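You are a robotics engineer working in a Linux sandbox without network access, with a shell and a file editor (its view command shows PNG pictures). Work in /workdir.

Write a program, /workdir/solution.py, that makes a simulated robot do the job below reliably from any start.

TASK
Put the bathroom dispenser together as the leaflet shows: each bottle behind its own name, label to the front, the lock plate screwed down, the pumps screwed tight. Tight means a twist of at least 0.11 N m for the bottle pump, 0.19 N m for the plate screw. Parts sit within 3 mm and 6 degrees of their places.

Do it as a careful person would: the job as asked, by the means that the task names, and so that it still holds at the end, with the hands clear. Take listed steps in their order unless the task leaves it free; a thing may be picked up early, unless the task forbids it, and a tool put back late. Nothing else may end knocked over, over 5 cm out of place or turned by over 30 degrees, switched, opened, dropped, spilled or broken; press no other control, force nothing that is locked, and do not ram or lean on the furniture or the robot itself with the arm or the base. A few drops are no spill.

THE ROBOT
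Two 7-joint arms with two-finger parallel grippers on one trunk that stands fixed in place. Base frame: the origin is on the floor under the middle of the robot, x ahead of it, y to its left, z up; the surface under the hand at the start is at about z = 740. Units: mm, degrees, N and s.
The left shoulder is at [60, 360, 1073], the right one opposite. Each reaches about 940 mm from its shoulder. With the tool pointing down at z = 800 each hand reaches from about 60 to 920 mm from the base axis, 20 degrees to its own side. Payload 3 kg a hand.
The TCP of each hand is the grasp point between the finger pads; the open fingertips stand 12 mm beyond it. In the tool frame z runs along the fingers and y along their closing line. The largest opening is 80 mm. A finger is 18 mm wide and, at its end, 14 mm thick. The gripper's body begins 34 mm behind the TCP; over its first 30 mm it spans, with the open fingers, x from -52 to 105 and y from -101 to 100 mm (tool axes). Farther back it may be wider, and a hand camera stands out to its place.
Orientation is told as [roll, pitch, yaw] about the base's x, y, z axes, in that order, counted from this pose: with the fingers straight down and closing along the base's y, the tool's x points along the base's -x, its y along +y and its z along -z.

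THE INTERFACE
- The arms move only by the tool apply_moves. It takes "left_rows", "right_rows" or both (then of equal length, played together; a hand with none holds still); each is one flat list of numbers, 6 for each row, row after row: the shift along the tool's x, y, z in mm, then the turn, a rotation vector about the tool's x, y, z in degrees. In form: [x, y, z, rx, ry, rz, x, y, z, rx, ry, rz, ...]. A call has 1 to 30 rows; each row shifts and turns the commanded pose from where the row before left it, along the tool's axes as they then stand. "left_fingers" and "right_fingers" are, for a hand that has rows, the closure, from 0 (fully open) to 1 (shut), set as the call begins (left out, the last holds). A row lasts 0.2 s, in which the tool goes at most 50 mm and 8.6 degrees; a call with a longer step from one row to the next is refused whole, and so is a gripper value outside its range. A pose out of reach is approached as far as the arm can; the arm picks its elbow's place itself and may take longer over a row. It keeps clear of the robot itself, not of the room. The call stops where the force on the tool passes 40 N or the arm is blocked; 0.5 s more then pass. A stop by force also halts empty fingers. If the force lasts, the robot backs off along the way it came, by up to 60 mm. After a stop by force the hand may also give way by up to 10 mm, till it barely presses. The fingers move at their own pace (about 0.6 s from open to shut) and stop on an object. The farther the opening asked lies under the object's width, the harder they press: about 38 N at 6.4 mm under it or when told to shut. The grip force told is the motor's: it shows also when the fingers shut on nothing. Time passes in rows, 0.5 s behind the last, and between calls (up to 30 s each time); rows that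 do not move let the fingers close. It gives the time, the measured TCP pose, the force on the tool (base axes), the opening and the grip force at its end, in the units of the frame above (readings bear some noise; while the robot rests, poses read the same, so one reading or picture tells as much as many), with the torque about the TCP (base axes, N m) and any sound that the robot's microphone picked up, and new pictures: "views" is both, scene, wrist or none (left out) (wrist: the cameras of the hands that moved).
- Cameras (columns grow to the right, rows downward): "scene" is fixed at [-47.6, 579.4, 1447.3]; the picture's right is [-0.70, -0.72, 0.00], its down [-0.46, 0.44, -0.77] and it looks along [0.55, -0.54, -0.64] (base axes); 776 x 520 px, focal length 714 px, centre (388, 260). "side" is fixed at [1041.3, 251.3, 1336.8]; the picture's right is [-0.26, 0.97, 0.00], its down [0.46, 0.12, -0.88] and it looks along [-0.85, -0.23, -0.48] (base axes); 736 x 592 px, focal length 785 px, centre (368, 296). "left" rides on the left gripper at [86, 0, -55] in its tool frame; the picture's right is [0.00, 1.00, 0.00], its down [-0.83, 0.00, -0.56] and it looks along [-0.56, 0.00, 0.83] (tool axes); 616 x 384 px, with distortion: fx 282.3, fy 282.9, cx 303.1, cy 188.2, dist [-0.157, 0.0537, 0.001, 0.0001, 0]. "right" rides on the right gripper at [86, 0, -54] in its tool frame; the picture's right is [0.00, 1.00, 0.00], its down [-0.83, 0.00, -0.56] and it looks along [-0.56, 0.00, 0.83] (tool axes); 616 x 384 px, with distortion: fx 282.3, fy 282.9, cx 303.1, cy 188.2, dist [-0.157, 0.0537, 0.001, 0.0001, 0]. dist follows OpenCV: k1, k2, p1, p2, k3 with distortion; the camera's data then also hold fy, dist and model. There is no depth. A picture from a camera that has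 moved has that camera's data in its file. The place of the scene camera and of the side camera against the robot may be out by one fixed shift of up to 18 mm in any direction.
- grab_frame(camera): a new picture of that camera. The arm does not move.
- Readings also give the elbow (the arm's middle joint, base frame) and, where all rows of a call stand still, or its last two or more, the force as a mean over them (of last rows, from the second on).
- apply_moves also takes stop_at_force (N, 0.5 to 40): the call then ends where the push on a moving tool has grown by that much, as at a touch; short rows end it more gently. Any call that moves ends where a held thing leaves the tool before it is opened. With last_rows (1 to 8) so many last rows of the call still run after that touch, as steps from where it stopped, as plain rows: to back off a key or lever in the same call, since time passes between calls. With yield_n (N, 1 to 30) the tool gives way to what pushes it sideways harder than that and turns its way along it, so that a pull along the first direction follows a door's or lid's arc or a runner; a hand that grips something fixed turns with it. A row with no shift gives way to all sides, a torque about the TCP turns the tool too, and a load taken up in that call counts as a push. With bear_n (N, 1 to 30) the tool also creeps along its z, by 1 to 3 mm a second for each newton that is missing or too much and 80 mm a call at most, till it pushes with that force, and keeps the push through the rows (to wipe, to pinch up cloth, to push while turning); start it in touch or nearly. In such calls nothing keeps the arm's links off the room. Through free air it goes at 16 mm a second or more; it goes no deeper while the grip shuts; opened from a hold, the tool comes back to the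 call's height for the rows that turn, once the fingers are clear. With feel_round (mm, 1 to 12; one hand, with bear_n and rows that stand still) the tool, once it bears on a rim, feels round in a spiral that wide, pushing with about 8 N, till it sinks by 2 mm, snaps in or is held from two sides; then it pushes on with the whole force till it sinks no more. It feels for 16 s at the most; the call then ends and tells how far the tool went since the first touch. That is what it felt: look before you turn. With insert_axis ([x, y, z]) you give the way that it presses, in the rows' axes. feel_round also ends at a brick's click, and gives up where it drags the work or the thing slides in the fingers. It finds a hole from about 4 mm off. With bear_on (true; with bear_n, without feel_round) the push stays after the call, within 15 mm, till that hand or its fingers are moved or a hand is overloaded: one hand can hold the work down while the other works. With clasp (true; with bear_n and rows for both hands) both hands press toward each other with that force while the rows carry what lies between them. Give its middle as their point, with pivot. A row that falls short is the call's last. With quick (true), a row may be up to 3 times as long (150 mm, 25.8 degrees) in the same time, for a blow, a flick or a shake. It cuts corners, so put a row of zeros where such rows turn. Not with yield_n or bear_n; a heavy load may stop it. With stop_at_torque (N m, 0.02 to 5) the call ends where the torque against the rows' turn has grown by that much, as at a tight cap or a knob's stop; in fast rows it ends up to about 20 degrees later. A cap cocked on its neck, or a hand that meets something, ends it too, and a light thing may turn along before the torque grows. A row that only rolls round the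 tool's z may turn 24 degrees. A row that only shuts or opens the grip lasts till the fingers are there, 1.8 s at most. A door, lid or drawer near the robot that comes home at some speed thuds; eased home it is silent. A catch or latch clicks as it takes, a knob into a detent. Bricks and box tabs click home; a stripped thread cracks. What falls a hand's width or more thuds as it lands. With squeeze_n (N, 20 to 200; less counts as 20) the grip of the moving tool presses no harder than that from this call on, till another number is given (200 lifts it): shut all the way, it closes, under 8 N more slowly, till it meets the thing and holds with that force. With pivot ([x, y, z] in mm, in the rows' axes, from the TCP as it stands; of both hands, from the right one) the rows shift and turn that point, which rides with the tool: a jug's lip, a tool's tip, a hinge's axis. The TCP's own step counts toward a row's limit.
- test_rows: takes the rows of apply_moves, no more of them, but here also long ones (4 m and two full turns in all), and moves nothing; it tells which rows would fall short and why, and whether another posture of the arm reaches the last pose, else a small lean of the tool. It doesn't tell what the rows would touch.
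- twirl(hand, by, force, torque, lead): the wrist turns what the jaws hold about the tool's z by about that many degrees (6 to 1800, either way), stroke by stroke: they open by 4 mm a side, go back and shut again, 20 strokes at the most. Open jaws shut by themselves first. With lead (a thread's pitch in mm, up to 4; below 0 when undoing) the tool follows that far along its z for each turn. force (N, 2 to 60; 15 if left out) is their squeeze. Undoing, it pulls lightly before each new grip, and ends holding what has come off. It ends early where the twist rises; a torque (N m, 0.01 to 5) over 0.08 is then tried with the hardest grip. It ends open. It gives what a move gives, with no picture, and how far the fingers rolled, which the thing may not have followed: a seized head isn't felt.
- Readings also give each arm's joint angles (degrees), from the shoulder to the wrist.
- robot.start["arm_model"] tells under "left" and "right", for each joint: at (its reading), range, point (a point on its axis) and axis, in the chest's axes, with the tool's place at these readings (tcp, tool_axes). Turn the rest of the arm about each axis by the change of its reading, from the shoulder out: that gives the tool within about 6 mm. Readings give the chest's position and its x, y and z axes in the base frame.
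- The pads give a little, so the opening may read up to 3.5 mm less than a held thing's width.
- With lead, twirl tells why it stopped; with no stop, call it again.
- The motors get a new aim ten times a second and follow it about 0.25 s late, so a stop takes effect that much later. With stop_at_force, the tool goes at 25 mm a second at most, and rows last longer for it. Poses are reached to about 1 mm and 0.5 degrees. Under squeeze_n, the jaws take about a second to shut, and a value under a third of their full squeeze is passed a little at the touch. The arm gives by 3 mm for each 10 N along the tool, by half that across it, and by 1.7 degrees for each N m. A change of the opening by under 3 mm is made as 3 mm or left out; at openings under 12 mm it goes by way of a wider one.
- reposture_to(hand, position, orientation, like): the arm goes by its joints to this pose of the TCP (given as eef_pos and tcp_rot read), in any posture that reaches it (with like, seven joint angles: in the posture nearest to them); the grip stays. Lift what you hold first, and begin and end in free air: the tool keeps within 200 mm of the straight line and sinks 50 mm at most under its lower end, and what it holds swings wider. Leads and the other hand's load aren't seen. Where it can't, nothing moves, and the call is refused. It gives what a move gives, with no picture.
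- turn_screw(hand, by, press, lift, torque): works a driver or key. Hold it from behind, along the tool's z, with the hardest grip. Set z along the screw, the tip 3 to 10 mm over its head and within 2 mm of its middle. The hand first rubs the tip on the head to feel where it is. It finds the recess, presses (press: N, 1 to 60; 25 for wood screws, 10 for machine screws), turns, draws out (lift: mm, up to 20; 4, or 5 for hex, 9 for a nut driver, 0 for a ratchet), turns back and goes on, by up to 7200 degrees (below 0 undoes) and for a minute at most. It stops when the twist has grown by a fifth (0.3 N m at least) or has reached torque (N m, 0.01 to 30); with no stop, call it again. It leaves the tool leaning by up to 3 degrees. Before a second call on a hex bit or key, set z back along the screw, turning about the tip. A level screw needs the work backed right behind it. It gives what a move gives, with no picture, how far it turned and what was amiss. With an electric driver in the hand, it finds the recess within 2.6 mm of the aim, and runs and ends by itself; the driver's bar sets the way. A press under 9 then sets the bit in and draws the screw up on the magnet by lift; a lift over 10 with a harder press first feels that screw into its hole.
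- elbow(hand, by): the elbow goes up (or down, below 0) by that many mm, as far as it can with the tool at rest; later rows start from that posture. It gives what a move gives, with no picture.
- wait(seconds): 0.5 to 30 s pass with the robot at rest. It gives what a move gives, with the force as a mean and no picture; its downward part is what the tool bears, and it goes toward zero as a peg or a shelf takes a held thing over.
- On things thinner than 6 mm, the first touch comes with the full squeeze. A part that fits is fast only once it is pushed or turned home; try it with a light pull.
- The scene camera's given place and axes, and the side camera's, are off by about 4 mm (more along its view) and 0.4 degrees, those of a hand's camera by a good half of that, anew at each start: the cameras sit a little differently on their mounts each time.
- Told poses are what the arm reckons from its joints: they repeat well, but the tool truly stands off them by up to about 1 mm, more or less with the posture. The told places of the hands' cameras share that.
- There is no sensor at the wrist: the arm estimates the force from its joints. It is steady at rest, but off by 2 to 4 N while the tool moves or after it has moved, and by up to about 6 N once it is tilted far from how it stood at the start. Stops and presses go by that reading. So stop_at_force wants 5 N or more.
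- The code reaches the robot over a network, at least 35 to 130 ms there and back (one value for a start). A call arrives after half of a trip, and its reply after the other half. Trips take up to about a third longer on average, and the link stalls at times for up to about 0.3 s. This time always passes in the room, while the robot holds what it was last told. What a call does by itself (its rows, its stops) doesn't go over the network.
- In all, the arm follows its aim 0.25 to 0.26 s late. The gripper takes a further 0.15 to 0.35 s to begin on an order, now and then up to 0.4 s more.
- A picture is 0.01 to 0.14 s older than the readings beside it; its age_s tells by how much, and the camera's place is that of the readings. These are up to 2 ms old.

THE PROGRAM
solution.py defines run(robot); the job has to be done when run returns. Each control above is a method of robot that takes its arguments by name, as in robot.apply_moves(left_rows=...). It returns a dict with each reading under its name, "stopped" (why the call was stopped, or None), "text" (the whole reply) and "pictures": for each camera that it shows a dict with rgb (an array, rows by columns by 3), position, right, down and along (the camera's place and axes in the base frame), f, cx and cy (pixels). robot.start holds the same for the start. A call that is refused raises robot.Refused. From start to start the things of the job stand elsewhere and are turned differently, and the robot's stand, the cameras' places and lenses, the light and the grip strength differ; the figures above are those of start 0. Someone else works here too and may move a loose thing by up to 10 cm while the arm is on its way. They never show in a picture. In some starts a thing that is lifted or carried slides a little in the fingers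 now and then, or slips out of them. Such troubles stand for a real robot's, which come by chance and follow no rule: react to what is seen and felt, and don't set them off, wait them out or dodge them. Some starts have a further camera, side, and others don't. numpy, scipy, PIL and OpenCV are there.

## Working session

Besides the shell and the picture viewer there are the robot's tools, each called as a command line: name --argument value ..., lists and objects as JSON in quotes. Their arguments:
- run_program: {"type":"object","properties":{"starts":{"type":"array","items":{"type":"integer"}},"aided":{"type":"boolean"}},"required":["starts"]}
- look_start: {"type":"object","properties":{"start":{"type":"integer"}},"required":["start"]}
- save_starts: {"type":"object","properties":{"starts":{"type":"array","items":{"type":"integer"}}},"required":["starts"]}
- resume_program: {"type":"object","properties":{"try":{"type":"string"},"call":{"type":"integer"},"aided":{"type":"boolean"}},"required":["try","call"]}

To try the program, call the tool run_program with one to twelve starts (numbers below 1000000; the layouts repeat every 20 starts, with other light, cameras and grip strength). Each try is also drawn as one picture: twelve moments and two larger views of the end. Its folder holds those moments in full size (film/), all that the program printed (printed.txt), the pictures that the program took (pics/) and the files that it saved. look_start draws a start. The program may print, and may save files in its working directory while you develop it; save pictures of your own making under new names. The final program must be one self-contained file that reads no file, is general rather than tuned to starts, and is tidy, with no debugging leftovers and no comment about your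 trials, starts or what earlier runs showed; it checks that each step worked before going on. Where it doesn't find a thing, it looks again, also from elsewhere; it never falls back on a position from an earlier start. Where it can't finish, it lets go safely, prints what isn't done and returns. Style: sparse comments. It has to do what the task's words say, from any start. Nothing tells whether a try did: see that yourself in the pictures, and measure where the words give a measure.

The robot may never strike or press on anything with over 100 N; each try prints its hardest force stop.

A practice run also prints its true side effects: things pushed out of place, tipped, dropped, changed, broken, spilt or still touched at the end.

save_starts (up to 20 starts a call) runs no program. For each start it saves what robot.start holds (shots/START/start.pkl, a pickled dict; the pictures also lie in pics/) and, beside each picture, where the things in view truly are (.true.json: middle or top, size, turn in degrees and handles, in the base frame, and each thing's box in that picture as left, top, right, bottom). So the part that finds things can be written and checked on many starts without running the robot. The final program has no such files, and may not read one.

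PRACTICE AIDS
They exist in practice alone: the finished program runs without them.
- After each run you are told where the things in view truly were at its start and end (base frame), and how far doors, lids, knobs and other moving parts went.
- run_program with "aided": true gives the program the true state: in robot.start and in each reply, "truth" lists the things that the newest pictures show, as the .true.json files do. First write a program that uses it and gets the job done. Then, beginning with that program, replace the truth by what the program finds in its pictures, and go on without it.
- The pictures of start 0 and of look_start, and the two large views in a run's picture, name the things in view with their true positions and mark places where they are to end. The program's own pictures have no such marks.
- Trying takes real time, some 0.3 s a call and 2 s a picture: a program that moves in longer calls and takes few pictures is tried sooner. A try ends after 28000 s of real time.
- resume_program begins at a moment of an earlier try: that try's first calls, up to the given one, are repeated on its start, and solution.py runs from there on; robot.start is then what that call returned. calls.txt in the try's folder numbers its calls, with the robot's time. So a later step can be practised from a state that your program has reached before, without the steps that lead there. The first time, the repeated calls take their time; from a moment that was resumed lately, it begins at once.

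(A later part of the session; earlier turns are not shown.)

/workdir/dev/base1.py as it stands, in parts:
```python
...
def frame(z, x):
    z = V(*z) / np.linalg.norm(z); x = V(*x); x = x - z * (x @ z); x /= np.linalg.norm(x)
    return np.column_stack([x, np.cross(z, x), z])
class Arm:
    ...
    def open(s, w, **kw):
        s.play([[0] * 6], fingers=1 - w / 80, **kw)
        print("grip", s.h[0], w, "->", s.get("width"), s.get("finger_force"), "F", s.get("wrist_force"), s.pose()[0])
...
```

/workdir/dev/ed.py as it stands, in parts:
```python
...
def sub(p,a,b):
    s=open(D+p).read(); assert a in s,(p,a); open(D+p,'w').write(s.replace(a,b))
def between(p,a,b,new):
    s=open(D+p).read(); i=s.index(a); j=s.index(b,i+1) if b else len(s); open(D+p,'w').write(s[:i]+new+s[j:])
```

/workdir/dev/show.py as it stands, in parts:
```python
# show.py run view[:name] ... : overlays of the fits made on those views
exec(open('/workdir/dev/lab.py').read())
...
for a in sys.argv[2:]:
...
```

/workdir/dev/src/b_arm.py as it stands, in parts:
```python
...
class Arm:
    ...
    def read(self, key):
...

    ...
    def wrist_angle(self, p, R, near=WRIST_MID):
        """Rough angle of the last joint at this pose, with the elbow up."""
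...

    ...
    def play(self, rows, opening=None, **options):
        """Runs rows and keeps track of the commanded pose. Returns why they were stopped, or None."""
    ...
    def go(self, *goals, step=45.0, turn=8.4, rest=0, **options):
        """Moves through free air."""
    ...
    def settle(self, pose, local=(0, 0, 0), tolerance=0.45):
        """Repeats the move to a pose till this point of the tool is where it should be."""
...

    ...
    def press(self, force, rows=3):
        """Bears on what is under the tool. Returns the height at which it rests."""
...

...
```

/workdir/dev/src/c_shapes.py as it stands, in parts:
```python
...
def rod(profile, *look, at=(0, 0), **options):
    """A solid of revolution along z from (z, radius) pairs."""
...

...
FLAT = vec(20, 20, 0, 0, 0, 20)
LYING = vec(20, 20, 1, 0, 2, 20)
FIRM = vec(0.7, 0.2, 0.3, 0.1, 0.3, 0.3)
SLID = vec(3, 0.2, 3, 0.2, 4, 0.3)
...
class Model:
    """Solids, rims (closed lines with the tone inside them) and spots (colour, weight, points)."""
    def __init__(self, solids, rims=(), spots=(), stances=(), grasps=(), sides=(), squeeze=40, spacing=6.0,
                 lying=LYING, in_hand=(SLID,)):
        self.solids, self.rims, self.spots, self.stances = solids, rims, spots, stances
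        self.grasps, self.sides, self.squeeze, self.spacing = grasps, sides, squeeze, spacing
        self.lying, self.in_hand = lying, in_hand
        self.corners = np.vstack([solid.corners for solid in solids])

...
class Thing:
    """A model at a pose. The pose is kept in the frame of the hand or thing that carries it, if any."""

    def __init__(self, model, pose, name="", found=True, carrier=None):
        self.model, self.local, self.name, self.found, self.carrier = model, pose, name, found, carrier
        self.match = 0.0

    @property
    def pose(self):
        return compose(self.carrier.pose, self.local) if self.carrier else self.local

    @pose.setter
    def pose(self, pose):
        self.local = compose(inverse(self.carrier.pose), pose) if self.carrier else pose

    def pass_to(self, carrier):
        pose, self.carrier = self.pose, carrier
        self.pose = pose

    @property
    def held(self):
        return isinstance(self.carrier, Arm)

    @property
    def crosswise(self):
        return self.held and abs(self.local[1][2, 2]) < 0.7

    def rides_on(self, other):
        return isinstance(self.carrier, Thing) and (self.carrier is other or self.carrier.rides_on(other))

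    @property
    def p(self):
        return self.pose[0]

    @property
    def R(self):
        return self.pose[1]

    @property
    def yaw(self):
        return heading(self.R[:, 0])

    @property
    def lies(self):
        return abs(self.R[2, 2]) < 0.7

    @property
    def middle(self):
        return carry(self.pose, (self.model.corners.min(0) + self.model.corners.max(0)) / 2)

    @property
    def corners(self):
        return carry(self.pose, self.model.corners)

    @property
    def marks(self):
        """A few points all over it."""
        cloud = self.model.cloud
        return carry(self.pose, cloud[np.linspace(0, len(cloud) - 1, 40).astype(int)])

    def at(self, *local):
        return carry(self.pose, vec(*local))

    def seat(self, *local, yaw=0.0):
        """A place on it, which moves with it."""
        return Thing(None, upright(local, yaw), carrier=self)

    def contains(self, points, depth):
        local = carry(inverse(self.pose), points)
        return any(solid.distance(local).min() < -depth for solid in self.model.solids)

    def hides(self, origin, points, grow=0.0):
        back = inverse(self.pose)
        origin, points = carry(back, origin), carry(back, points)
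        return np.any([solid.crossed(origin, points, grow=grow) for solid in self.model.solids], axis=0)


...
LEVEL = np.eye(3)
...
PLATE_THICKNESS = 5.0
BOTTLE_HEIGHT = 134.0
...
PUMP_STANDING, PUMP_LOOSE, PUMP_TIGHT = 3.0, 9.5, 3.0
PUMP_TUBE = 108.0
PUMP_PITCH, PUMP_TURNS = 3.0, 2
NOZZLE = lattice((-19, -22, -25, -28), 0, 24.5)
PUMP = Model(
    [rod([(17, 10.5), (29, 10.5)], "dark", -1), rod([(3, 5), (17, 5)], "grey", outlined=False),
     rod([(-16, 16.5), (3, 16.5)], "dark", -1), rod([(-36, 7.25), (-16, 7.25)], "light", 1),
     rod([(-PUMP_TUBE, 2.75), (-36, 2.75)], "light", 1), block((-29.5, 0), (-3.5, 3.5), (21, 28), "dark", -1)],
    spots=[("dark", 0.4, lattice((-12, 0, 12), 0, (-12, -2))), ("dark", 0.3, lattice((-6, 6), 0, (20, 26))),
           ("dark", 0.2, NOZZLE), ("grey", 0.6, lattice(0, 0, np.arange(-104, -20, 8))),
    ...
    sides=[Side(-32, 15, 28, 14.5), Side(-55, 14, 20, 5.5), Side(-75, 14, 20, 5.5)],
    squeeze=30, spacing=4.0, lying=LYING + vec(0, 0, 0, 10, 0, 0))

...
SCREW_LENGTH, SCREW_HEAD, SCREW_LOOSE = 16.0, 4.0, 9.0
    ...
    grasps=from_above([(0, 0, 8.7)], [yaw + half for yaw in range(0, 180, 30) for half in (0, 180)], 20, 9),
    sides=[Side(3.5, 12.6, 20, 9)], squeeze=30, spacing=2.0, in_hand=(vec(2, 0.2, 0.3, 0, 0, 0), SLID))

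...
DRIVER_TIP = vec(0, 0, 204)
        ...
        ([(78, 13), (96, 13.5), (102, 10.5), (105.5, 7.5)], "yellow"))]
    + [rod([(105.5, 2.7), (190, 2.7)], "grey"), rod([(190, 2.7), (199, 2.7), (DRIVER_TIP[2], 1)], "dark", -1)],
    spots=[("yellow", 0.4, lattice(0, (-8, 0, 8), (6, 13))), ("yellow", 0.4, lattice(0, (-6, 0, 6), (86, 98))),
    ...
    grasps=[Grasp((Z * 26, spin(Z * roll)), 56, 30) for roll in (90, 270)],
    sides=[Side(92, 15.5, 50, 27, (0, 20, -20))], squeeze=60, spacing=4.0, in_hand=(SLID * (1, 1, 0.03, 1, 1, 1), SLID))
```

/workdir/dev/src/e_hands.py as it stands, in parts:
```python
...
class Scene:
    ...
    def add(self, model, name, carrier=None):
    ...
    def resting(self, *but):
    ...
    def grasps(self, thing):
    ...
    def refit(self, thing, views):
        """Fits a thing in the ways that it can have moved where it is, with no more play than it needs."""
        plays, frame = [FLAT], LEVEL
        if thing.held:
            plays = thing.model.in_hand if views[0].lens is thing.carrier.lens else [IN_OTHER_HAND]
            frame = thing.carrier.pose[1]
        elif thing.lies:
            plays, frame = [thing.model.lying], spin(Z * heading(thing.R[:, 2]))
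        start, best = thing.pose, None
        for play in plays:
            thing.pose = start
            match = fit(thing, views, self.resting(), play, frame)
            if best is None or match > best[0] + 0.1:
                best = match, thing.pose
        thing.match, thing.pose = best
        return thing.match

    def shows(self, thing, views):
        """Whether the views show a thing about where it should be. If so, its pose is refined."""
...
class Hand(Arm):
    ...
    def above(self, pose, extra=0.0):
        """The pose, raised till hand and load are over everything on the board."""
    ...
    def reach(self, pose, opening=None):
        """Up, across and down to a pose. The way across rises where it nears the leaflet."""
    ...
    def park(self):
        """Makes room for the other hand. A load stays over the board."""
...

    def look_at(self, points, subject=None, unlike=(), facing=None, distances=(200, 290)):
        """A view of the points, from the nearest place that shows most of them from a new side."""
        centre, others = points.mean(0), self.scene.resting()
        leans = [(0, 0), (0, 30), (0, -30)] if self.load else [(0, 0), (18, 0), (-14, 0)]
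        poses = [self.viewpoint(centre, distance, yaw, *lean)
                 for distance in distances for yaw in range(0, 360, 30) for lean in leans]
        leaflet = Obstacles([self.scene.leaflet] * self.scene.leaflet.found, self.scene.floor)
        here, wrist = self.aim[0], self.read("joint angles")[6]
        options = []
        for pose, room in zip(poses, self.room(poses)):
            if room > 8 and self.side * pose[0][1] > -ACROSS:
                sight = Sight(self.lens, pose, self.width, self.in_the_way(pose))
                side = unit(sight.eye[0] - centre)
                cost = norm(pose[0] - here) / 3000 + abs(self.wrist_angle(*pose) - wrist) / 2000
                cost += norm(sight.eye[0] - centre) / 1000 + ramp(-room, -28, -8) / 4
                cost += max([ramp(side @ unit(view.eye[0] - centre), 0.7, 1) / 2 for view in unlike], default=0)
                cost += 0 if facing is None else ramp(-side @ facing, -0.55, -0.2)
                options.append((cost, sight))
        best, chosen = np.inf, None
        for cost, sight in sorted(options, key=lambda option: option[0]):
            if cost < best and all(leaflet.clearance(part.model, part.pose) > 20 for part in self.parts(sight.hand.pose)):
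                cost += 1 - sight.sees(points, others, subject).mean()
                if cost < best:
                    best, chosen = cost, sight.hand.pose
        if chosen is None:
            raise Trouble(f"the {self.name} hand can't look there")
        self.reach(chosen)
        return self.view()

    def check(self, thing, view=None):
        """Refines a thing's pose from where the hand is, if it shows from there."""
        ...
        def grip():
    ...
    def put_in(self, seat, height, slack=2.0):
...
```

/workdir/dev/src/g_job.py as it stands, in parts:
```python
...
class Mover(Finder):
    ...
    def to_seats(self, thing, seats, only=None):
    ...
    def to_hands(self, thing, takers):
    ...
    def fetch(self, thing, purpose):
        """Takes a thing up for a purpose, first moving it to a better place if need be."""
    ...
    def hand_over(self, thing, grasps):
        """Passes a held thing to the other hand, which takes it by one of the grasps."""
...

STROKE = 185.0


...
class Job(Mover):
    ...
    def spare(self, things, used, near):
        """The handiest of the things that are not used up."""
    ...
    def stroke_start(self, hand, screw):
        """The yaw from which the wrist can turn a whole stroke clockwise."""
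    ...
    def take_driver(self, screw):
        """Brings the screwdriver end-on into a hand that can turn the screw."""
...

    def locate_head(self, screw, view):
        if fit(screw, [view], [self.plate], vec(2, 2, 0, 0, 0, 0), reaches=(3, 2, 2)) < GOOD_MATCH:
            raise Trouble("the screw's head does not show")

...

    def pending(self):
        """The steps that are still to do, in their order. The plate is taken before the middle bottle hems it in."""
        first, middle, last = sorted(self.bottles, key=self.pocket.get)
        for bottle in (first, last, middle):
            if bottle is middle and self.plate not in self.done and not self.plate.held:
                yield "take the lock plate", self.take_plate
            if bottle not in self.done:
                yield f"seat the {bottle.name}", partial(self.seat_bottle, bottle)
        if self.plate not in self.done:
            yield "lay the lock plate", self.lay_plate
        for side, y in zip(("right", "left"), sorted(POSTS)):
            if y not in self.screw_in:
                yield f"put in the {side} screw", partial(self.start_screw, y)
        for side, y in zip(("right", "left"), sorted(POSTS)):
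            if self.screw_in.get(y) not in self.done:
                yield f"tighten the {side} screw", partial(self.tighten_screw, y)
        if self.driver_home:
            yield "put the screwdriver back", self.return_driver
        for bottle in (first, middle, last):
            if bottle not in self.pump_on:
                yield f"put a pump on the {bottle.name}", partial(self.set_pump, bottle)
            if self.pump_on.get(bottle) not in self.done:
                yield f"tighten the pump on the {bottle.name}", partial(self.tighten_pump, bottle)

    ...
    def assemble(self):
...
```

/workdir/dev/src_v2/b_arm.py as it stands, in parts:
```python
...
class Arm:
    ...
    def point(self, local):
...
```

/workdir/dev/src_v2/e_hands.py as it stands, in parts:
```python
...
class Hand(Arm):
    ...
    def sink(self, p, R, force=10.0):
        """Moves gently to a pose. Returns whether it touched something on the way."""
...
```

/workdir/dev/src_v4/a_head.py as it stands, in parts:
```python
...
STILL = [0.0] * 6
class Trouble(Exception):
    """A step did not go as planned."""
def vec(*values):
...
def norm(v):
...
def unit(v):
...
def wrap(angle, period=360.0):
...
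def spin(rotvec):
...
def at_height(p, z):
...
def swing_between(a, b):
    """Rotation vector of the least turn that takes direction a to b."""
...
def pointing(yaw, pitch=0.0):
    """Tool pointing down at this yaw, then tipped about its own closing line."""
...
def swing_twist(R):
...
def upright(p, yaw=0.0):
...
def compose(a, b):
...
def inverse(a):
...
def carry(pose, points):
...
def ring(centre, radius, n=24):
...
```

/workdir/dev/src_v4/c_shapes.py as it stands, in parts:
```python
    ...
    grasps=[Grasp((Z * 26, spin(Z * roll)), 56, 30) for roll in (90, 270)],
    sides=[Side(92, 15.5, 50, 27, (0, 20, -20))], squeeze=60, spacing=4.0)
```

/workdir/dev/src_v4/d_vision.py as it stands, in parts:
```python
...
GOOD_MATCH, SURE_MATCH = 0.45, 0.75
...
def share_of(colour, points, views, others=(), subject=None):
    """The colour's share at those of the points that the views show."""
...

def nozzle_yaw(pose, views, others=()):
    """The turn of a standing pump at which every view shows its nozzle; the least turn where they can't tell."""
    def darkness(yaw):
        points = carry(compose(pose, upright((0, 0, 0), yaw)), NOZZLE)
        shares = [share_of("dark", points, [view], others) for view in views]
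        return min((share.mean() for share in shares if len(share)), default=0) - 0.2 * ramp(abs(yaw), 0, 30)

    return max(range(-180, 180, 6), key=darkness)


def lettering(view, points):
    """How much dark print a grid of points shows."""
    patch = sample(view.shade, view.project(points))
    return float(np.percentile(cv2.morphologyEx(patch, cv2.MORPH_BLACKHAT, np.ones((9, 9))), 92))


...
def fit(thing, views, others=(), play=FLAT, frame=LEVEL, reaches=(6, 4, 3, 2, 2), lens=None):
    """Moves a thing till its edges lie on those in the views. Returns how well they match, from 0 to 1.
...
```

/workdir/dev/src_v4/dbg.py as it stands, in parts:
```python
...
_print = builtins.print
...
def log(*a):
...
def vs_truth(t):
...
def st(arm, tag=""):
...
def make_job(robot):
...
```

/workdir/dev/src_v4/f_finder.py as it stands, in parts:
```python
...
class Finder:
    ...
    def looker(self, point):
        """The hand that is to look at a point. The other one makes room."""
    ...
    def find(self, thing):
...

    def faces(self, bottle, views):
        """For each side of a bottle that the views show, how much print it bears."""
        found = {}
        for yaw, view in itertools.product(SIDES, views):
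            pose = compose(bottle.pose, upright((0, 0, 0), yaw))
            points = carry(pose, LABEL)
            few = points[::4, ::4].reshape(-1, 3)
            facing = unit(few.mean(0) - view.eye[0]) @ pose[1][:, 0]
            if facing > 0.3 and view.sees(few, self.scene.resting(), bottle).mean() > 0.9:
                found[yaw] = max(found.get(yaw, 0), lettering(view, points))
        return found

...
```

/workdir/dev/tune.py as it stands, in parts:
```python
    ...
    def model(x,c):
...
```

View /workdir/viz/m1.png

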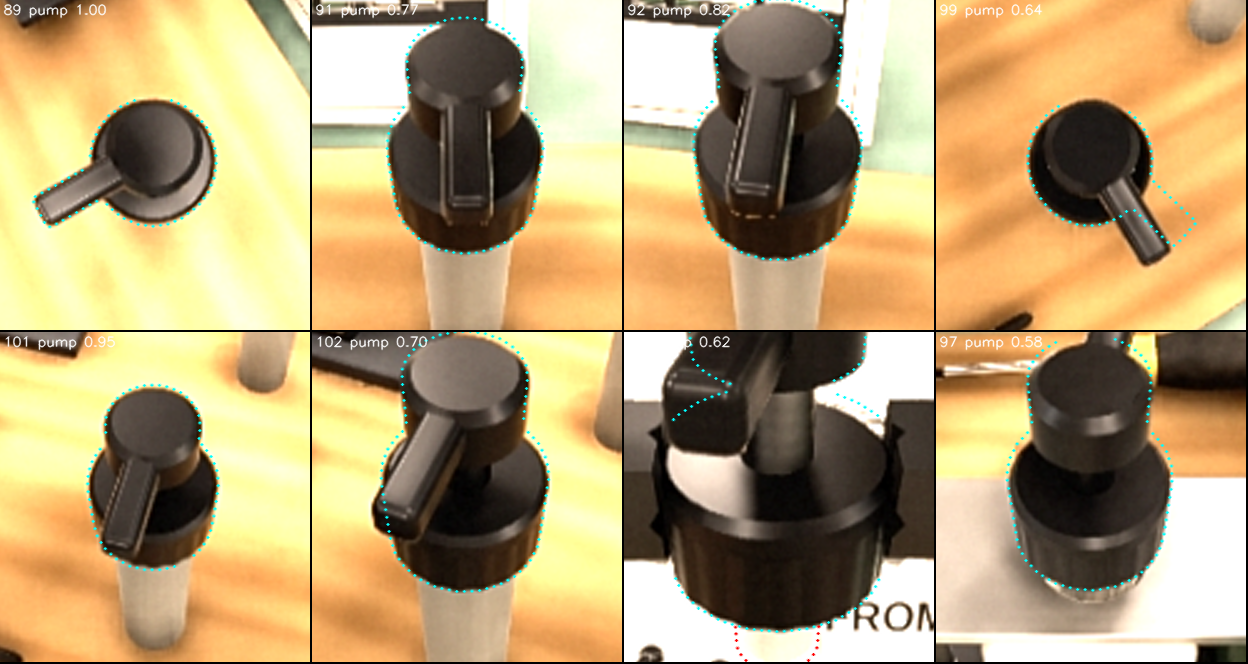

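```bash
cd /workdir; cat > /tmp/p2.py <<'EOF'
exec(open('/workdir/dev/ed.py').read())
sub('c_shapes.py', '''    + [rod([(105.5, 2.7), (190, 2.7)], "grey"), rod([(190, 2.7), (199, 2.7), (DRIVER_TIP[2], 1)], "dark", -1)],''',
 '''    + [rod([(105.5, 2.7), (197.5, 2.7), (DRIVER_TIP[2], 0.3)], "grey")],''')
sub('c_shapes.py', "squeeze=60, spacing=4.0, in_hand=(SLID * (1, 1, 0.03, 1, 1, 1), SLID))", '''squeeze=60, spacing=4.0)
BIT = Model([rod([(-40, 2.7), (-10.5, 2.7)], tone=-1), rod([(-10.5, 2.7), (-6.5, 2.7), (-0.5, 0.3)], tone=-1)])''')
sub('c_shapes.py', '''                 lying=LYING, in_hand=(SLID,)):''', '''                 standing=FLAT, lying=LYING, in_hand=(SLID,)):''')
sub('c_shapes.py', "self.lying, self.in_hand = lying, in_hand", "self.standing, self.lying, self.in_hand = standing, lying, in_hand")
sub('c_shapes.py', "LYING = vec(20, 20, 1, 0, 2, 20)", "ROUND = vec(20, 20, 0, 0, 0, 0)\nLYING = vec(20, 20, 1, 0, 2, 20)")
sub('c_shapes.py', '''    squeeze=30, spacing=4.0, lying=LYING + vec(0, 0, 0, 10, 0, 0))''', '''    squeeze=30, spacing=4.0, standing=ROUND, lying=LYING + vec(0, 0, 0, 10, 0, 0), in_hand=(FIRM, SLID))''')
sub('c_shapes.py', '''[rod([(17, 10.5), (29, 10.5)], "dark", -1), rod([(3, 5), (17, 5)], "grey", outlined=False),
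     rod([(-16, 16.5), (3, 16.5)], "dark", -1),''', '''[rod([(17, 10.5), (27.7, 10.5), (29, 9)], "dark", -1), rod([(3, 5), (17, 5)], "grey", outlined=False),
     rod([(-16, 16.5), (2, 16.5), (3, 15.3)], "dark", -1),''')
sub('c_shapes.py', "squeeze=30, spacing=2.0, in_hand=", "squeeze=30, spacing=2.0, standing=ROUND, in_hand=")
sub('e_hands.py', "plays, frame = [FLAT], LEVEL", "plays, frame = [thing.model.standing], LEVEL")
sub('e_hands.py', '''facing=None, distances=(200, 290)):''', '''facing=None, distances=(200, 290), pitches=(0, 18, -14)):''')
sub('e_hands.py', '''if self.load else [(0, 0), (18, 0), (-14, 0)]''', '''if self.load else [(pitch, 0) for pitch in pitches]''')
between('d_vision.py', "def nozzle_yaw(", "def lettering(", '''def nozzle_yaw(pose, views, others=()):
    """The turn of a standing pump at which its nozzle stands out most in the views."""
    def contrast(yaw):
        turned = compose(pose, upright((0, 0, 0), yaw))
        left, middle, right = (np.append(share_of("dark", carry(turned, NOZZLE + Y * y), views, others), 0.5).mean()
                               for y in (-6.5, 0, 6.5))
        return middle - (left + right) / 2 - abs(yaw) / 2000

    return max(range(-180, 180, 3), key=contrast)


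''')
between('f_finder.py', "    def faces(self, bottle, views):", "    def faces(self, bottle, views):" if False else "        \"\"\"For each side", '''    def read_nozzle(self, pump):
        """Looks down on a standing pump. Returns how far it is turned from where it was thought to point."""
        before, others = pump.yaw, self.scene.resting(pump)
        views = [self.looker(pump.p).look_at(pump.at(0, 0, 25) + ring((0, 0, 0), 28), pump, distances=(180,), pitches=(-20, -12))]
        self.scene.shows(pump, views)
        pump.pose = compose(pump.pose, upright((0, 0, 0), nozzle_yaw(pump.pose, views, others)))
        if fit(pump, views, others, vec(2, 2, 0, 0, 0, 4), reaches=(3, 2, 2)) < GOOD_MATCH:
            raise Trouble("the pump is not where it was")
        return wrap(pump.yaw - before)

    def faces(self, bottle, views):
''')
between('g_job.py', "    def locate_head(self, screw, view):", "    def pending(self):", '''    @property
    def tip(self):
        """The tip of the held screwdriver, in the tool's frame."""
        return carry(self.driver.local, DRIVER_TIP)

    def shift_tip(self, tip):
        """Swings and slides the screwdriver in the fingers so that its tip is here."""
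        R = spin(swing_between(self.driver.local[1][:, 2], unit(tip))) @ self.driver.local[1]
        self.driver.local = tip - R @ DRIVER_TIP, R

    def aim_bit(self, hand, screw):
        """Locates the bit and the screw's head in one picture."""
        view = hand.view()
        hand.check(self.plate, view)
        view.moving.clear()
        bit = Thing(BIT, (self.driver.at(*DRIVER_TIP), self.driver.R), "bit")
        if fit(bit, [view], (), vec(4, 2, 0, 0, 0, 0), hand.pose[1]) < GOOD_MATCH:
            raise Trouble("the screwdriver's bit is not where it was")
        self.shift_tip(carry(inverse(hand.pose), bit.p))
        if fit(screw, [view], [self.plate], vec(2, 2, 0, 0, 0, 0), reaches=(3, 2, 2)) < GOOD_MATCH:
            raise Trouble("the screw's head does not show")

    def gauge_bit(self, hand):
        """Touches the plate with the bit, which tells how far along the camera's ray it is."""
        hand.press(4, 5)
        eye, tip = hand.lens.mount[0], self.tip
        deeper = self.driver.at(*DRIVER_TIP)[2] - self.plate.at(0, 0, PLATE_THICKNESS)[2]
        if abs(deeper) > 8:
            raise Trouble("the screwdriver's bit does not reach the plate where it should")
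        self.shift_tip(tip + (tip - eye) * deeper / (tip - eye)[2])

    def stroke(self, hand):
        """Turns the screwdriver as far as the wrist goes. Returns whether the screw holds against it."""
        def turn(rows, step, rest=0, **options):
            return hand.play([[0, 0, 0, *unit(self.tip) * step]] * rows + [STILL] * rest, pivot=self.tip, bear_n=9, **options)

        end = swing_twist(hand.pose[1])[1] - STROKE
        for _ in range(3):
            left = wrap(swing_twist(hand.pose[1])[1] - end - 90) + 90
            stopped = left > 12 and turn(int(left / 6.2), 6.2, stop_at_torque=0.35); self.say("turn %s left %.0f" % (bool(stopped), left))
            if not stopped:
                break
            twists = [0]
            while len(twists) < 6:
                turn(1, 3, 2); self.say("step")
                twists.append(hand.read("torque")[2])
                if np.mean(twists[-2:]) > SCREW_TWIST:
                    return True
        return False

    def say(self, tag):
        hand = self.driver.carrier; screw = min(self.screws, key=lambda s: norm(s.p - hand.pose[0]))
        log("@", tag, self.driver.at(*DRIVER_TIP) - screw.p, "tip", self.tip, "Tz", hand.read("torque")[2], "F", hand.read("wrist_force"), vs_truth(screw))

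    def tighten_screw(self, y):
        screw = self.screw_in[y]
        hand = self.take_driver(screw)
        start = pointing(self.stroke_start(hand, screw))
        beside = 11 * start[:, 1] * np.sign(start[:, 1] @ (self.plate.p - screw.p))
        screw.pose = self.plate.seat(0, y, PLATE_THICKNESS + SCREW_HEAD).pose

        def over(offset):
            R = spin(swing_between(start @ unit(self.tip), -Z)) @ start
            return screw.p + offset - R @ self.tip, R

        hand.other.park()
        hand.reach(over(beside + Z * 14))
        hand.check(self.driver)
        self.aim_bit(hand, screw)
        hand.settle(over(beside + Z * 2), self.tip)
        self.gauge_bit(hand); self.say("plate")
        for shift in (0, 0, 0.7, -0.7, 0, 0):
            hand.go(over(beside + Z * 5))
            self.aim_bit(hand, screw)
            hand.settle(over(shift * start[:, 0] + Z * 3), self.tip, 0.25); self.say("over")
            hand.press(9, 5); self.say("down")
            tight = self.stroke(hand)
            hand.play([[*unit(self.tip) * -11, 0, 0, 0], STILL]); self.say("lift")
            if tight:
                self.done.add(screw)
                return hand.go(hand.above(hand.aim))
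        raise Trouble("the screw does not get tight")

    def set_pump(self, bottle):
        seat = bottle.seat(0, 0, BOTTLE_HEIGHT + PUMP_LOOSE)
        pump = self.spare(self.pumps, self.pump_on, bottle.p)
        purpose = self.to_seats(pump, [seat])
        for _ in range(3):
            if not pump.held:
                self.find(pump)
                if not pump.lies:
                    self.read_nozzle(pump)
                takers = [hand for hand in self.hands if np.isfinite(purpose(hand, PUMP.grasps[0]))]
                self.fetch(pump, self.to_hands(pump, takers) if pump.lies else purpose)
            if pump.crosswise:
                self.hand_over(pump, PUMP.grasps[:6])
            pump.carrier.put_in(seat, PUMP_TUBE - PUMP_LOOSE + 10, 3)
            pump.pose = at_height(pump.p, seat.p[2]), spin(Z * pump.yaw)
            self.read_nozzle(pump)
            if abs(wrap(pump.yaw - seat.yaw)) < 4:
                break
        self.pump_on[bottle] = pump

    def turn_pump(self, hand, pump, angle):
        """One stroke on the collar, with the fingers clear of the nozzle. Returns how far the pump went down."""
        start = min((pointing(pump.yaw + half) for half in (0, 180)), key=lambda R: abs(
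            hand.wrist_angle(pump.p, R) - hand.side * angle / 2 - hand.WRIST_MID))
        over = pump.p + Z * 50, start
        if norm(hand.aim[0] - over[0]) > 10:
            hand.reach(over, 50)
        hand.go(over)
        hand.check(pump)
        hand.settle((pump.p + Z * 50, start))
        if hand.sink((pump.p, start), step=8.0):
            raise Trouble("the fingers met something on their way to the pump")
        if hand.grip(0, PUMP.squeeze) < 28:
            raise Trouble("the pump was not gripped well")
        top = hand.press(4, 2); st(hand, "begin")
        n = int(np.ceil(angle / 20))
        hand.play([[0, 0, 0, 0, 0, angle / n]] * n + [STILL] * 2, bear_n=4, stop_at_torque=0.7)
        sunk = top - hand.pose[0][2]; st(hand, "stroke %.1f" % sunk)
        turned = wrap(swing_twist(start)[1] - swing_twist(hand.pose[1])[1] - 90) + 90
        pump.pose = pump.p - Z * PUMP_PITCH * turned / 360, spin(Z * -turned) @ pump.R
        hand.grip(50)
        hand.go((pump.p + Z * 50, hand.aim[1]), step=20.0)
        return sunk

    def tighten_pump(self, bottle):
        pump = self.pump_on[bottle]
        hand = min(self.hands, key=lambda hand: norm(bottle.p - hand.shoulder) + 0.3 * norm(bottle.p - hand.aim[0]))
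        hand.other.park()
        sunk = sum(self.turn_pump(hand, pump, angle) for angle in (180, 180, 180, 205))
        lag = self.read_nozzle(pump); log("sunk", sunk, "lag", lag)
        self.done.add(pump)

''')
sub('g_job.py', "STROKE = 185.0\n", "STROKE = 186.5\nSCREW_TWIST = 0.28\n")
EOF
python3 /tmp/p2.py; cat > dev/e19.py <<'EOF'
def run(robot):
    job = make_job(robot)
    for t in job.scene.things:
        for m in (PUMP,):
            if t.model is m: t.pose = t.p, spin(Z * 10)
    try:
        job.assemble()
    except Exception:
        log(traceback.format_exc()); _print(traceback.format_exc()[-200:])
EOF
dev/res.sh 026_start26 256 dev/e19.py
```

```text
1967 solution.py
```

resume_program --try "026_start26" --call 256 --aided true

```text
start 26: the program ran to its end; ended at 1085 s after 324 calls; force stops 0; side effects: none; picture: runs/030_start26/film.png
truly, at the start (base frame, mm): shampoo dispenser bottle middle [403.0, 350.0, 817.0], turned -90.0 degrees; shower gel dispenser bottle middle [548.0, 340.0, 817.0], turned -90.0 degrees; lotion dispenser bottle middle [468.0, 255.0, 817.0], turned -90.0 degrees; lock plate middle [458.0, 50.0, 764.0], turned -90.0 degrees; bottle pump middle [401.0, -155.0, 823.0], turned -90.0 degrees; bottle pump middle [441.0, -245.0, 823.0], turned -90.0 degrees; bottle pump middle [531.0, -175.0, 823.0], turned -90.0 degrees; plate screw middle [378.0, 195.0, 762.0], turned -90.0 degrees; plate screw middle [378.0, 135.0, 762.0], turned -90.0 degrees; dispenser leaflet middle [732.0, 8.0, 873.0], turned -90.0 degrees; dispenser holder middle [563.0, 50.0, 811.0], turned -90.0 degrees; dispenser job board middle [478.0, 50.0, 800.0], turned -90.0 degrees
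truly, at the end (base frame, mm): shampoo dispenser bottle middle [564.0, 109.0, 829.0], turned -90.0 degrees; shower gel dispenser bottle middle [564.0, 39.0, 829.0], turned -90.0 degrees; lotion dispenser bottle middle [563.0, -30.0, 829.0], turned -90.0 degrees; lock plate middle [564.0, 40.0, 875.0], turned -90.0 degrees; bottle pump middle [401.0, -155.0, 823.0], turned -90.0 degrees; bottle pump middle [441.0, -245.0, 823.0], turned -90.0 degrees; bottle pump middle [557.0, -30.0, 866.0], turned -91.0 degrees; plate screw middle [564.0, 161.0, 873.0], turned 122.0 degrees; plate screw middle [563.0, -83.0, 873.0], turned 112.0 degrees
Trying again: the fingers met something on their way to the pump.
Trying again: the fingers met something on their way to the pump.
Trying again: the fingers met something on their way to the pump.
Trying again: the fingers met something on their way to the pump.
```

```bash
cd /workdir; grep -E "@|=====|PRINT|fit screw  |fit pump|sink|lower ->|>>" runs/030_start26/log.txt | cut -c1-165 | head -80
```

```text
 ===== tighten the right screw call 256
 648   sink -> False r [378.4   1.1 765.5] [-0.1, -20.0, 89.7] F [2.1, 0.1, 1.0] Tz 0.16 w 49.7
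 664   sink -> False l [ 456.2   -4.5 1117.9] [38.3, -0.1, -154.5] F [-1.7, -0.1, -1.0] Tz 0.13 w 56.4
 668   sink -> False l [ 471.4  -39.  1069.9] [38.3, -0.1, -155.0] F [-3.0, 0.6, 0.1] Tz 0.02 w 56.4
 684   fit screw      m0.72 v72 [566.3 -73.  881.1] yaw 0.4 tilt 0.0 d [-0.3 -0.5 -0. ] 0.0  | err   0.3  -1.0  -0.9 tyaw 119 tilt 0
 690 @ plate [ 0.  10.6 -4. ] tip [ -1.7   1.1 181.9] Tz 0.01 F [-2.0, -0.4, 3.0] | err   0.3  -1.0  -0.9 tyaw 119 tilt 0
 691   fit screw      m0.78 v73 [566.5 -73.2 881.1] yaw 0.4 tilt 0.0 d [ 0.5  0.  -0. ] 0.0  | err   0.5  -1.2  -0.9 tyaw 119 tilt 0
 692 @ over [-0.  -0.1  2.8] tip [ -1.8   1.2 181.9] Tz 0.15 F [-0.2, -0.7, -2.0] | err   0.5  -1.2  -0.9 tyaw 119 tilt 0
 694 @ down [ 1.3  0.2 -1.6] tip [ -1.8   1.2 181.9] Tz 0.03 F [-0.5, 0.3, 7.8] | err   0.5  -1.2  -0.9 tyaw 119 tilt 0
 700 @ turn False left 186 [-0.4  0.2 -3. ] tip [ -1.8   1.2 181.9] Tz 0.05 F [-2.3, -0.8, 7.2] | err   0.5  -1.2  -0.9 tyaw 119 tilt 0
 701 @ lift [0.4 0.  2.7] tip [ -1.8   1.2 181.9] Tz 0.1 F [-0.8, -1.2, -2.9] | err   0.5  -1.2  -0.9 tyaw 119 tilt 0
 707   fit screw      m0.82 v74 [566.4 -73.  881.1] yaw 0.4 tilt 0.0 d [-0.2 -0.  -0. ] 0.0  | err   0.4  -1.0   0.1 tyaw -75 tilt 0
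 711 @ over [0.6 0.1 3.3] tip [ -1.9   1.2 181.9] Tz -0.08 F [-0.8, -0.5, -1.6] | err   0.4  -1.0   0.1 tyaw -75 tilt 0
 712 @ down [ 0.9 -0.2 -3.2] tip [ -1.9   1.2 181.9] Tz 0.12 F [0.0, 0.2, 7.3] | err   0.4  -1.0   0.1 tyaw -75 tilt 0
 716    >> stopped in row 15 (left hand): the torque grew by the amount asked; the commanded pose is now the measured one
 716 @ turn True left 186 [ 0.5 -0.8 -3.1] tip [ -1.9   1.2 181.9] Tz 0.02 F [-1.7, -2.1, 0.5] | err   0.4  -1.0   0.1 tyaw -75 tilt 0
 718 @ step [ 0.4 -1.1 -3.1] tip [ -1.9   1.2 181.9] Tz 0.44 F [-2.1, -0.8, 7.6] | err   0.4  -1.0   0.1 tyaw -75 tilt 0
 719 @ step [ 0.3 -1.1 -3.2] tip [ -1.9   1.2 181.9] Tz 0.49 F [-1.5, -1.3, 7.0] | err   0.4  -1.0   0.1 tyaw -75 tilt 0
 720 @ lift [ 0.3 -0.7  2.4] tip [ -1.9   1.2 181.9] Tz -0.05 F [-1.9, -1.2, -2.0] | err   0.4  -1.0   0.1 tyaw -75 tilt 0
 720 ===== tighten the left screw call 310
 726   fit screw      m0.97 v76 [564.9 170.7 881.1] yaw 0.2 tilt 0.0 d [-0.8 -1.  -0. ] 0.0  | err  -0.1  -1.3  -0.9 tyaw -168 tilt 0
 731 @ plate [ 7.  -9.5 -4. ] tip [ -1.8   0.5 181.6] Tz 0.05 F [-2.0, 0.0, 3.3] | err  -0.1  -1.3  -0.9 tyaw -168 tilt 0
 733   fit screw      m0.87 v77 [564.6 170.3 881.1] yaw 0.2 tilt 0.0 d [-0.5 -0.3 -0. ] 0.0  | err  -0.4  -1.7  -0.9 tyaw -168 tilt 0
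 736 @ over [-0.3 -0.4  3.1] tip [ -1.8   1.1 181.6] Tz 0.08 F [-0.3, -0.8, -1.6] | err  -0.4  -1.7  -0.9 tyaw -168 tilt 0
 738 @ down [-0.2 -0.1  0.5] tip [ -1.8   1.1 181.6] Tz -0.01 F [-0.9, -0.7, 9.0] | err  -0.4  -1.7  -0.9 tyaw -168 tilt 0
 745 @ turn False left 186 [0.1 1.  0.2] tip [ -1.8   1.1 181.6] Tz 0.1 F [-3.6, 0.4, 10.3] | err  -0.4  -1.7  -0.9 tyaw -168 tilt 0
 746 @ lift [ 0.3 -0.1  6.1] tip [ -1.8   1.1 181.6] Tz -0.07 F [-1.6, -0.8, -1.7] | err  -0.4  -1.7  -0.9 tyaw -168 tilt 0
 752   fit screw      m0.98 v78 [565.  170.1 881.1] yaw 0.0 tilt 0.0 d [ 0.3 -0.1 -0. ] 0.0  | err  -0.0  -0.9  -0.9 tyaw 13 tilt 0
 754 @ over [0.2 0.1 3.1] tip [ -0.5   1.2 181.6] Tz 0.07 F [-0.5, -1.8, -2.2] | err  -0.0  -0.9  -0.9 tyaw 13 tilt 0
 755 @ down [ 1.4  1.3 -1.9] tip [ -0.5   1.2 181.6] Tz 0.21 F [-1.1, -0.1, 8.1] | err  -0.0  -0.9  -0.9 tyaw 13 tilt 0
 762    >> stopped in row 30 (left hand): the torque grew by the amount asked; the commanded pose is now the measured one
 762 @ turn True left 186 [-0.3  0.3 -3.2] tip [ -0.5   1.2 181.6] Tz -0.06 F [-0.6, -0.5, -0.9] | err  -0.0  -0.9  -0.9 tyaw 13 tilt 0
 763 @ step [-0.3  0.3 -3.2] tip [ -0.5   1.2 181.6] Tz 0.2 F [-1.2, -0.8, 8.8] | err  -0.0  -0.9  -0.9 tyaw 13 tilt 0
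 764 @ step [-0.   0.2 -3.2] tip [ -0.5   1.2 181.6] Tz 0.32 F [-2.2, -0.3, 8.4] | err  -0.0  -0.9  -0.9 tyaw 13 tilt 0
 766 @ step [-0.1  0.4 -3.2] tip [ -0.5   1.2 181.6] Tz 0.58 F [-2.5, -0.7, 7.5] | err  -0.0  -0.9  -0.9 tyaw 13 tilt 0
 766 @ lift [-0.3  0.8  3.7] tip [ -0.5   1.2 181.6] Tz 0.03 F [-0.9, -0.3, -2.9] | err  -0.0  -0.9  -0.9 tyaw 13 tilt 0
 767 ===== put the screwdriver back call 338
 779   sink -> False r [ 511.8 -126.2 1042.1] [-1.1, -68.2, 116.5] F [-0.5, 0.8, 4.2] Tz -0.03 w 49.7
 783   sink -> False r [ 489.9  -78.1 1020.1] [-1.1, -68.2, 116.5] F [0.7, -0.1, 3.1] Tz 0.02 w 49.7
 808   sink -> False r [378.7   3.6 766.5] [-0.1, -18.9, 89.7] F [0.0, -0.3, 4.7] Tz 0.1 w 26.5
 808   lower -> -1.1 r [378.7   3.6 766.5] [-0.1, -18.9, 89.7] F [0.0, -0.3, 4.7] Tz 0.1 w 26.5
 819 ===== put a pump on the lotion bottle call 367
 828   fit pump       m0.69 v84 [ 538.5 -175.   863.1] yaw 10.0 tilt 0.0 d [-0.1  0.3  0. ] 0.0  | err   1.1  -1.1   0.6 tyaw 0 tilt 0
 831   fit pump       m0.94 v85 [ 538.4 -175.   863.1] yaw 10.0 tilt 0.0 d [-0.1 -0.   0. ] 0.0  | err   1.0  -1.1   0.6 tyaw 0 tilt 0
 831   fit pump       m0.99 v85 [ 538.4 -175.1  863.1] yaw 0.3 tilt 0.0 d [ 0.  -0.1  0. ] 5.3  | err   0.9  -0.1   0.6 tyaw 0 tilt 0
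 835   fit pump       m1.00 v86 [ 538.1 -175.1  863.1] yaw 0.3 tilt 0.0 d [-0.3 -0.   0. ] 0.0  | err   0.6  -0.2   0.6 tyaw 0 tilt 0
 839   fit pump       m1.00 v87 [ 538.1 -175.2  863.1] yaw 0.3 tilt 0.0 d [ 0.1 -0.1  0. ] 0.0  | err   0.6  -0.3   0.6 tyaw 0 tilt 0
 841   fit pump       m0.95 v88 [ 538.3 -175.3  863.1] yaw 0.3 tilt 0.0 d [ 0.2 -0.1  0. ] 0.0  | err   0.8  -0.3   0.6 tyaw 0 tilt 0
 847   sink -> False r [ 538.4 -174.9  863.3] [0.0, 0.2, 0.3] F [0.0, -0.6, 2.6] Tz 0.08 w 49.4
 854   fit pump       m0.63 v89 [ 564.2  -19.6 1025.6] yaw 0.2 tilt 0.4 d [ 0.3  0.1 -0.1] 0.1 HELD | err   1.0   0.3   0.1 tyaw 0 tilt 0
 854   fit pump       m0.63 v89 [ 565.2  -19.7 1024.6] yaw 0.2 tilt 0.2 d [ 1.3  0.  -1.1] 0.5 HELD | err   1.6   0.3  -0.9 tyaw 0 tilt 0
 856   fit pump       m0.68 v90 [ 565.9  -20.6 1013.7] yaw 0.2 tilt 0.2 d [ 0.2 -0.  -0.2] 0.1 HELD | err   1.4  -0.7   0.2 tyaw 0 tilt 0
 856   fit pump       m0.66 v90 [ 566.8  -20.6 1012.7] yaw 0.2 tilt 0.2 d [ 1.1 -0.  -1.2] 0.1 HELD | err   2.2  -0.7  -0.7 tyaw 0 tilt 0
 862   sink -> False r [565.  -20.7 911.2] [-0.2, 0.0, 0.2] F [3.8, 0.0, 3.6] Tz 0.15 w 32.2
 863   sink -> False r [565.4 -20.9 905.5] [-0.3, 0.2, 0.2] F [2.2, -2.3, 6.3] Tz 0.02 w 32.2
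 863   lower -> -0.6 r [565.4 -20.9 905.5] [-0.3, 0.2, 0.2] F [2.2, -2.3, 6.3] Tz 0.02 w 32.2
 869   fit pump       m0.85 v91 [565.5 -21.5 905.6] yaw 0.2 tilt 0.0 d [-0.3 -0.6 -0. ] 0.0  | err   1.0  -0.5   0.1 tyaw 0 tilt 0
 869   fit pump       m0.70 v91 [565.6 -21.3 905.6] yaw 92.8 tilt 0.0 d [ 0.1  0.1 -0. ] 5.5  | err   7.9  -6.8   0.1 tyaw 0 tilt 0
 871   fit pump       m0.68 v92 [565.3 -21.2 905.6] yaw 92.8 tilt 0.0 d [-0.3  0.2 -0. ] 0.0  | err   7.6  -6.7   0.1 tyaw 0 tilt 0
 873   fit pump       m0.70 v93 [565.7 -21.3 905.6] yaw 92.8 tilt 0.0 d [ 0.4 -0.1 -0. ] 0.0  | err   8.0  -6.8   0.1 tyaw 0 tilt 0
 873   fit pump       m0.69 v93 [565.6 -21.3 905.6] yaw 93.8 tilt 0.0 d [-0.1 -0.  -0. ] 4.1  | err   8.0  -6.8   0.1 tyaw 0 tilt 0
 875   fit pump       m0.62 v94 [565.4 -21.2 905.6] yaw 93.8 tilt 0.0 d [-0.2  0.1 -0. ] 0.0  | err   7.9  -6.7   0.1 tyaw 0 tilt 0
 879   fit pump       m0.81 v95 [565.5 -20.8 905.6] yaw 93.8 tilt 0.0 d [ 0.1  0.4 -0. ] 0.0  | err   8.0  -6.3   0.1 tyaw 0 tilt 0
 881   fit pump       m0.79 v96 [565.7 -20.9 905.6] yaw 93.8 tilt 0.0 d [ 0.1 -0.1 -0. ] 0.0  | err   8.1  -6.4   0.1 tyaw 0 tilt 0
 883    >> stopped in row 5 (right hand): the force on the tool changed by as much as was asked; the commanded pose now lies on the row's lin
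 883   sink -> True r [566.1 -20.9 945.3] [0.2, -0.2, 93.7] F [3.0, 1.0, 4.8] Tz 0.13 w 50.2
 883 PRINT Trying again: the fingers met something on their way to the pump.
 890 ===== put a pump on the lotion bottle call 418
 893   fit pump       m0.66 v97 [565.5 -21.  905.6] yaw 93.8 tilt 0.0 d [-0.2 -0.1 -0. ] 0.0  | err   7.9  -6.5   0.1 tyaw 0 tilt 0
 895   fit pump       m0.77 v98 [565.6 -21.3 905.6] yaw 93.8 tilt 0.0 d [ 0.1 -0.2 -0. ] 0.0  | err   8.0  -6.8   0.1 tyaw 0 tilt 0
 895   fit pump       m0.97 v98 [565.5 -21.2 905.6] yaw 0.8 tilt 0.0 d [-0.  0. -0.] 0.1  | err   1.0  -0.3   0.1 tyaw 0 tilt 0
 898   fit pump       m0.91 v99 [565.5 -21.  905.6] yaw 0.8 tilt 0.0 d [-0.1  0.3 -0. ] 0.0  | err   1.0  -0.0   0.1 tyaw 0 tilt 0
 902   fit pump       m0.83 v100 [565.6 -21.1 905.6] yaw 0.8 tilt 0.0 d [ 0.1 -0.2 -0. ] 0.0  | err   1.1  -0.2   0.1 tyaw 0 tilt 0
 904   fit pump       m0.86 v101 [565.7 -21.  905.6] yaw 0.8 tilt 0.0 d [ 0.2  0.2 -0. ] 0.0  | err   1.2  -0.1   0.1 tyaw 0 tilt 0
 907   sink -> False r [565.  -21.3 905.6] [0.0, 0.0, 0.7] F [0.3, 0.2, 3.2] Tz 0.14 w 50.2
 913   fit pump       m0.55 v102 [ 565.4  -20.6 1025.6] yaw 0.2 tilt 0.2 d [-0.2 -0.2 -0.3] 0.1 HELD | err   0.0  -0.7   1.1 tyaw -1 tilt 0
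 913   fit pump       m0.64 v102 [ 567.   -20.5 1024. ] yaw 0.2 tilt 0.5 d [ 1.3 -0.1 -1.8] 0.6 HELD | err   1.2  -0.7  -0.4 tyaw -1 tilt 0
 915   fit pump       m0.63 v103 [ 565.9  -24.3 1013.6] yaw 1.0 tilt 0.2 d [ 0.2 -0.1 -0.2] 0.2 HELD | err   0.5  -0.5   0.1 tyaw 0 tilt 0
 915   fit pump       m0.69 v103 [ 567.3  -24.2 1012.3] yaw 1.0 tilt 0.3 d [ 1.6 -0.  -1.6] 0.3 HELD | err   1.7  -0.5  -1.2 tyaw 0 tilt 0
 921   sink -> False r [564.6 -23.4 910. ] [-0.1, 0.1, 0.5] F [2.4, -1.4, 1.5] Tz 0.21 w 32.2
```

```bash
cd /workdir; grep -E "fit (lotion|holder)|settle|lower|PRINT|went" runs/030_start26/log.txt | awk '$1>850' | cut -c1-150 | head -24; AT="(0,0,15)" SC=3 SIZE=300x300 COLS=4 GAIN=1.5 python3 dev/show.py 030_start26 85:pump 91:pump 93:pump 98:pump; cp viz/m1.png viz/m2.png;  SC=1 COLS=2 GAIN=1.3 python3 dev/show.py 030_start26 102 103; python3 - <<'EOF'
import cv2,numpy as np
a=cv2.imread('/workdir/viz/m2.png');b=cv2.imread('/workdir/viz/m1.png');w=max(a.shape[1],b.shape[1])
cv2.imwrite('/workdir/viz/m1.png',np.vstack([np.pad(i,((0,0),(0,w-i.shape[1]),(0,0))) for i in (a,b)]))
EOF
```

```text
 854   fit lotion bot m1.00 v89 [565.6 -20.8 762.1] yaw -0.0 tilt 0.0 d [ 1.4 -0.7  0. ] 0.1  | err   0.6  -0.8   0.1 tyaw 0 tilt 0
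 855   settle -> None r [ 565.4  -20.6 1014.2] [-0.3, 0.2, 0.2] F [2.0, 0.9, 1.9] Tz 0.04 w 32.2
 856   fit lotion bot m1.00 v90 [565.7 -20.7 762.1] yaw 0.2 tilt 0.0 d [0.2 0.  0. ] 0.2  | err   0.7  -0.7   0.1 tyaw 0 tilt 0
 857   settle -> None r [ 565.5  -20.6 1014.2] [-0.3, 0.2, 0.2] F [2.0, 0.9, 1.9] Tz 0.05 w 32.2
 863   lower -> -0.6 r [565.4 -20.9 905.5] [-0.3, 0.2, 0.2] F [2.2, -2.3, 6.3] Tz 0.02 w 32.2
 882   settle -> None r [565.6 -21.3 958.8] [0.0, -0.2, 93.7] F [1.1, 0.7, 3.0] Tz 0.11 w 50.2
 883 PRINT Trying again: the fingers met something on their way to the pump.
 905   settle -> None r [565.7 -21.  959.4] [0.0, -0.1, 0.6] F [2.8, 1.4, 2.1] Tz 0.19 w 50.2
 913   fit lotion bot m1.00 v102 [565.8 -24.1 762.1] yaw 0.9 tilt 0.0 d [ 0.  -3.4  0. ] 0.7  | err  -0.2  -0.1   0.1 tyaw 0 tilt 0
 914   settle -> None r [ 565.1  -24.2 1014.1] [0.0, 0.0, 1.0] F [0.9, 0.0, 3.3] Tz 0.02 w 32.2
 915   fit lotion bot m0.99 v103 [566.  -24.3 762.1] yaw 0.7 tilt 0.0 d [ 0.2 -0.2  0. ] 0.2  | err  -0.0  -0.3   0.1 tyaw 0 tilt 0
 916   settle -> None r [ 565.2  -24.  1014.2] [0.0, 0.0, 1.0] F [0.9, 0.2, 3.0] Tz 0.03 w 32.2
 922   lower -> -0.1 r [564.8 -23.  906. ] [-0.1, 0.1, 0.6] F [0.4, -2.8, 7.8] Tz 0.19 w 32.2
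 942   settle -> None r [565.5 -24.5 958.4] [-0.1, 0.1, 94.7] F [1.7, -0.5, 1.1] Tz 0.1 w 50.2
 944 PRINT Trying again: the fingers met something on their way to the pump.
 967   settle -> None r [566.  -24.4 959. ] [0.0, 0.1, 0.6] F [2.3, -0.5, 1.6] Tz 0.02 w 50.2
 976   fit lotion bot m0.95 v115 [565.3 -28.  762.1] yaw 0.6 tilt 0.0 d [-0.7 -3.7  0. ] 0.1  | err   0.3   0.0   0.1 tyaw 0 tilt 0
 979   settle -> None r [ 563.8  -27.9 1015.3] [0.4, -0.5, 0.7] F [1.2, 0.5, 2.3] Tz -0.07 w 32.2
 980   fit lotion bot m0.82 v116 [565.4 -28.2 762.1] yaw 0.3 tilt 0.0 d [ 0.1 -0.2  0. ] 0.3  | err   0.4  -0.2   0.1 tyaw 0 tilt 0
 981   settle -> None r [ 563.9  -27.7 1015.3] [0.4, -0.5, 0.2] F [1.1, 0.6, 2.2] Tz -0.04 w 32.2
 987   lower -> 5.3 r [563.1 -26.6 912.2] [0.7, -0.8, 0.2] F [1.9, -0.2, 2.5] Tz 0.01 w 32.2
 992    >> the right tool went since the first touch: [1.3, -1.5, -6.5]
 993   lower -> -1.4 r [564.9 -28.  905.5] [0.4, -0.2, 0.1] F [0.7, -0.3, 6.0] Tz -0.01 w 32.2
1013   settle -> None r [564.4 -28.  958.1] [0.0, 0.1, 94.7] F [1.1, -0.4, 3.0] Tz -0.03 w 50.2
```

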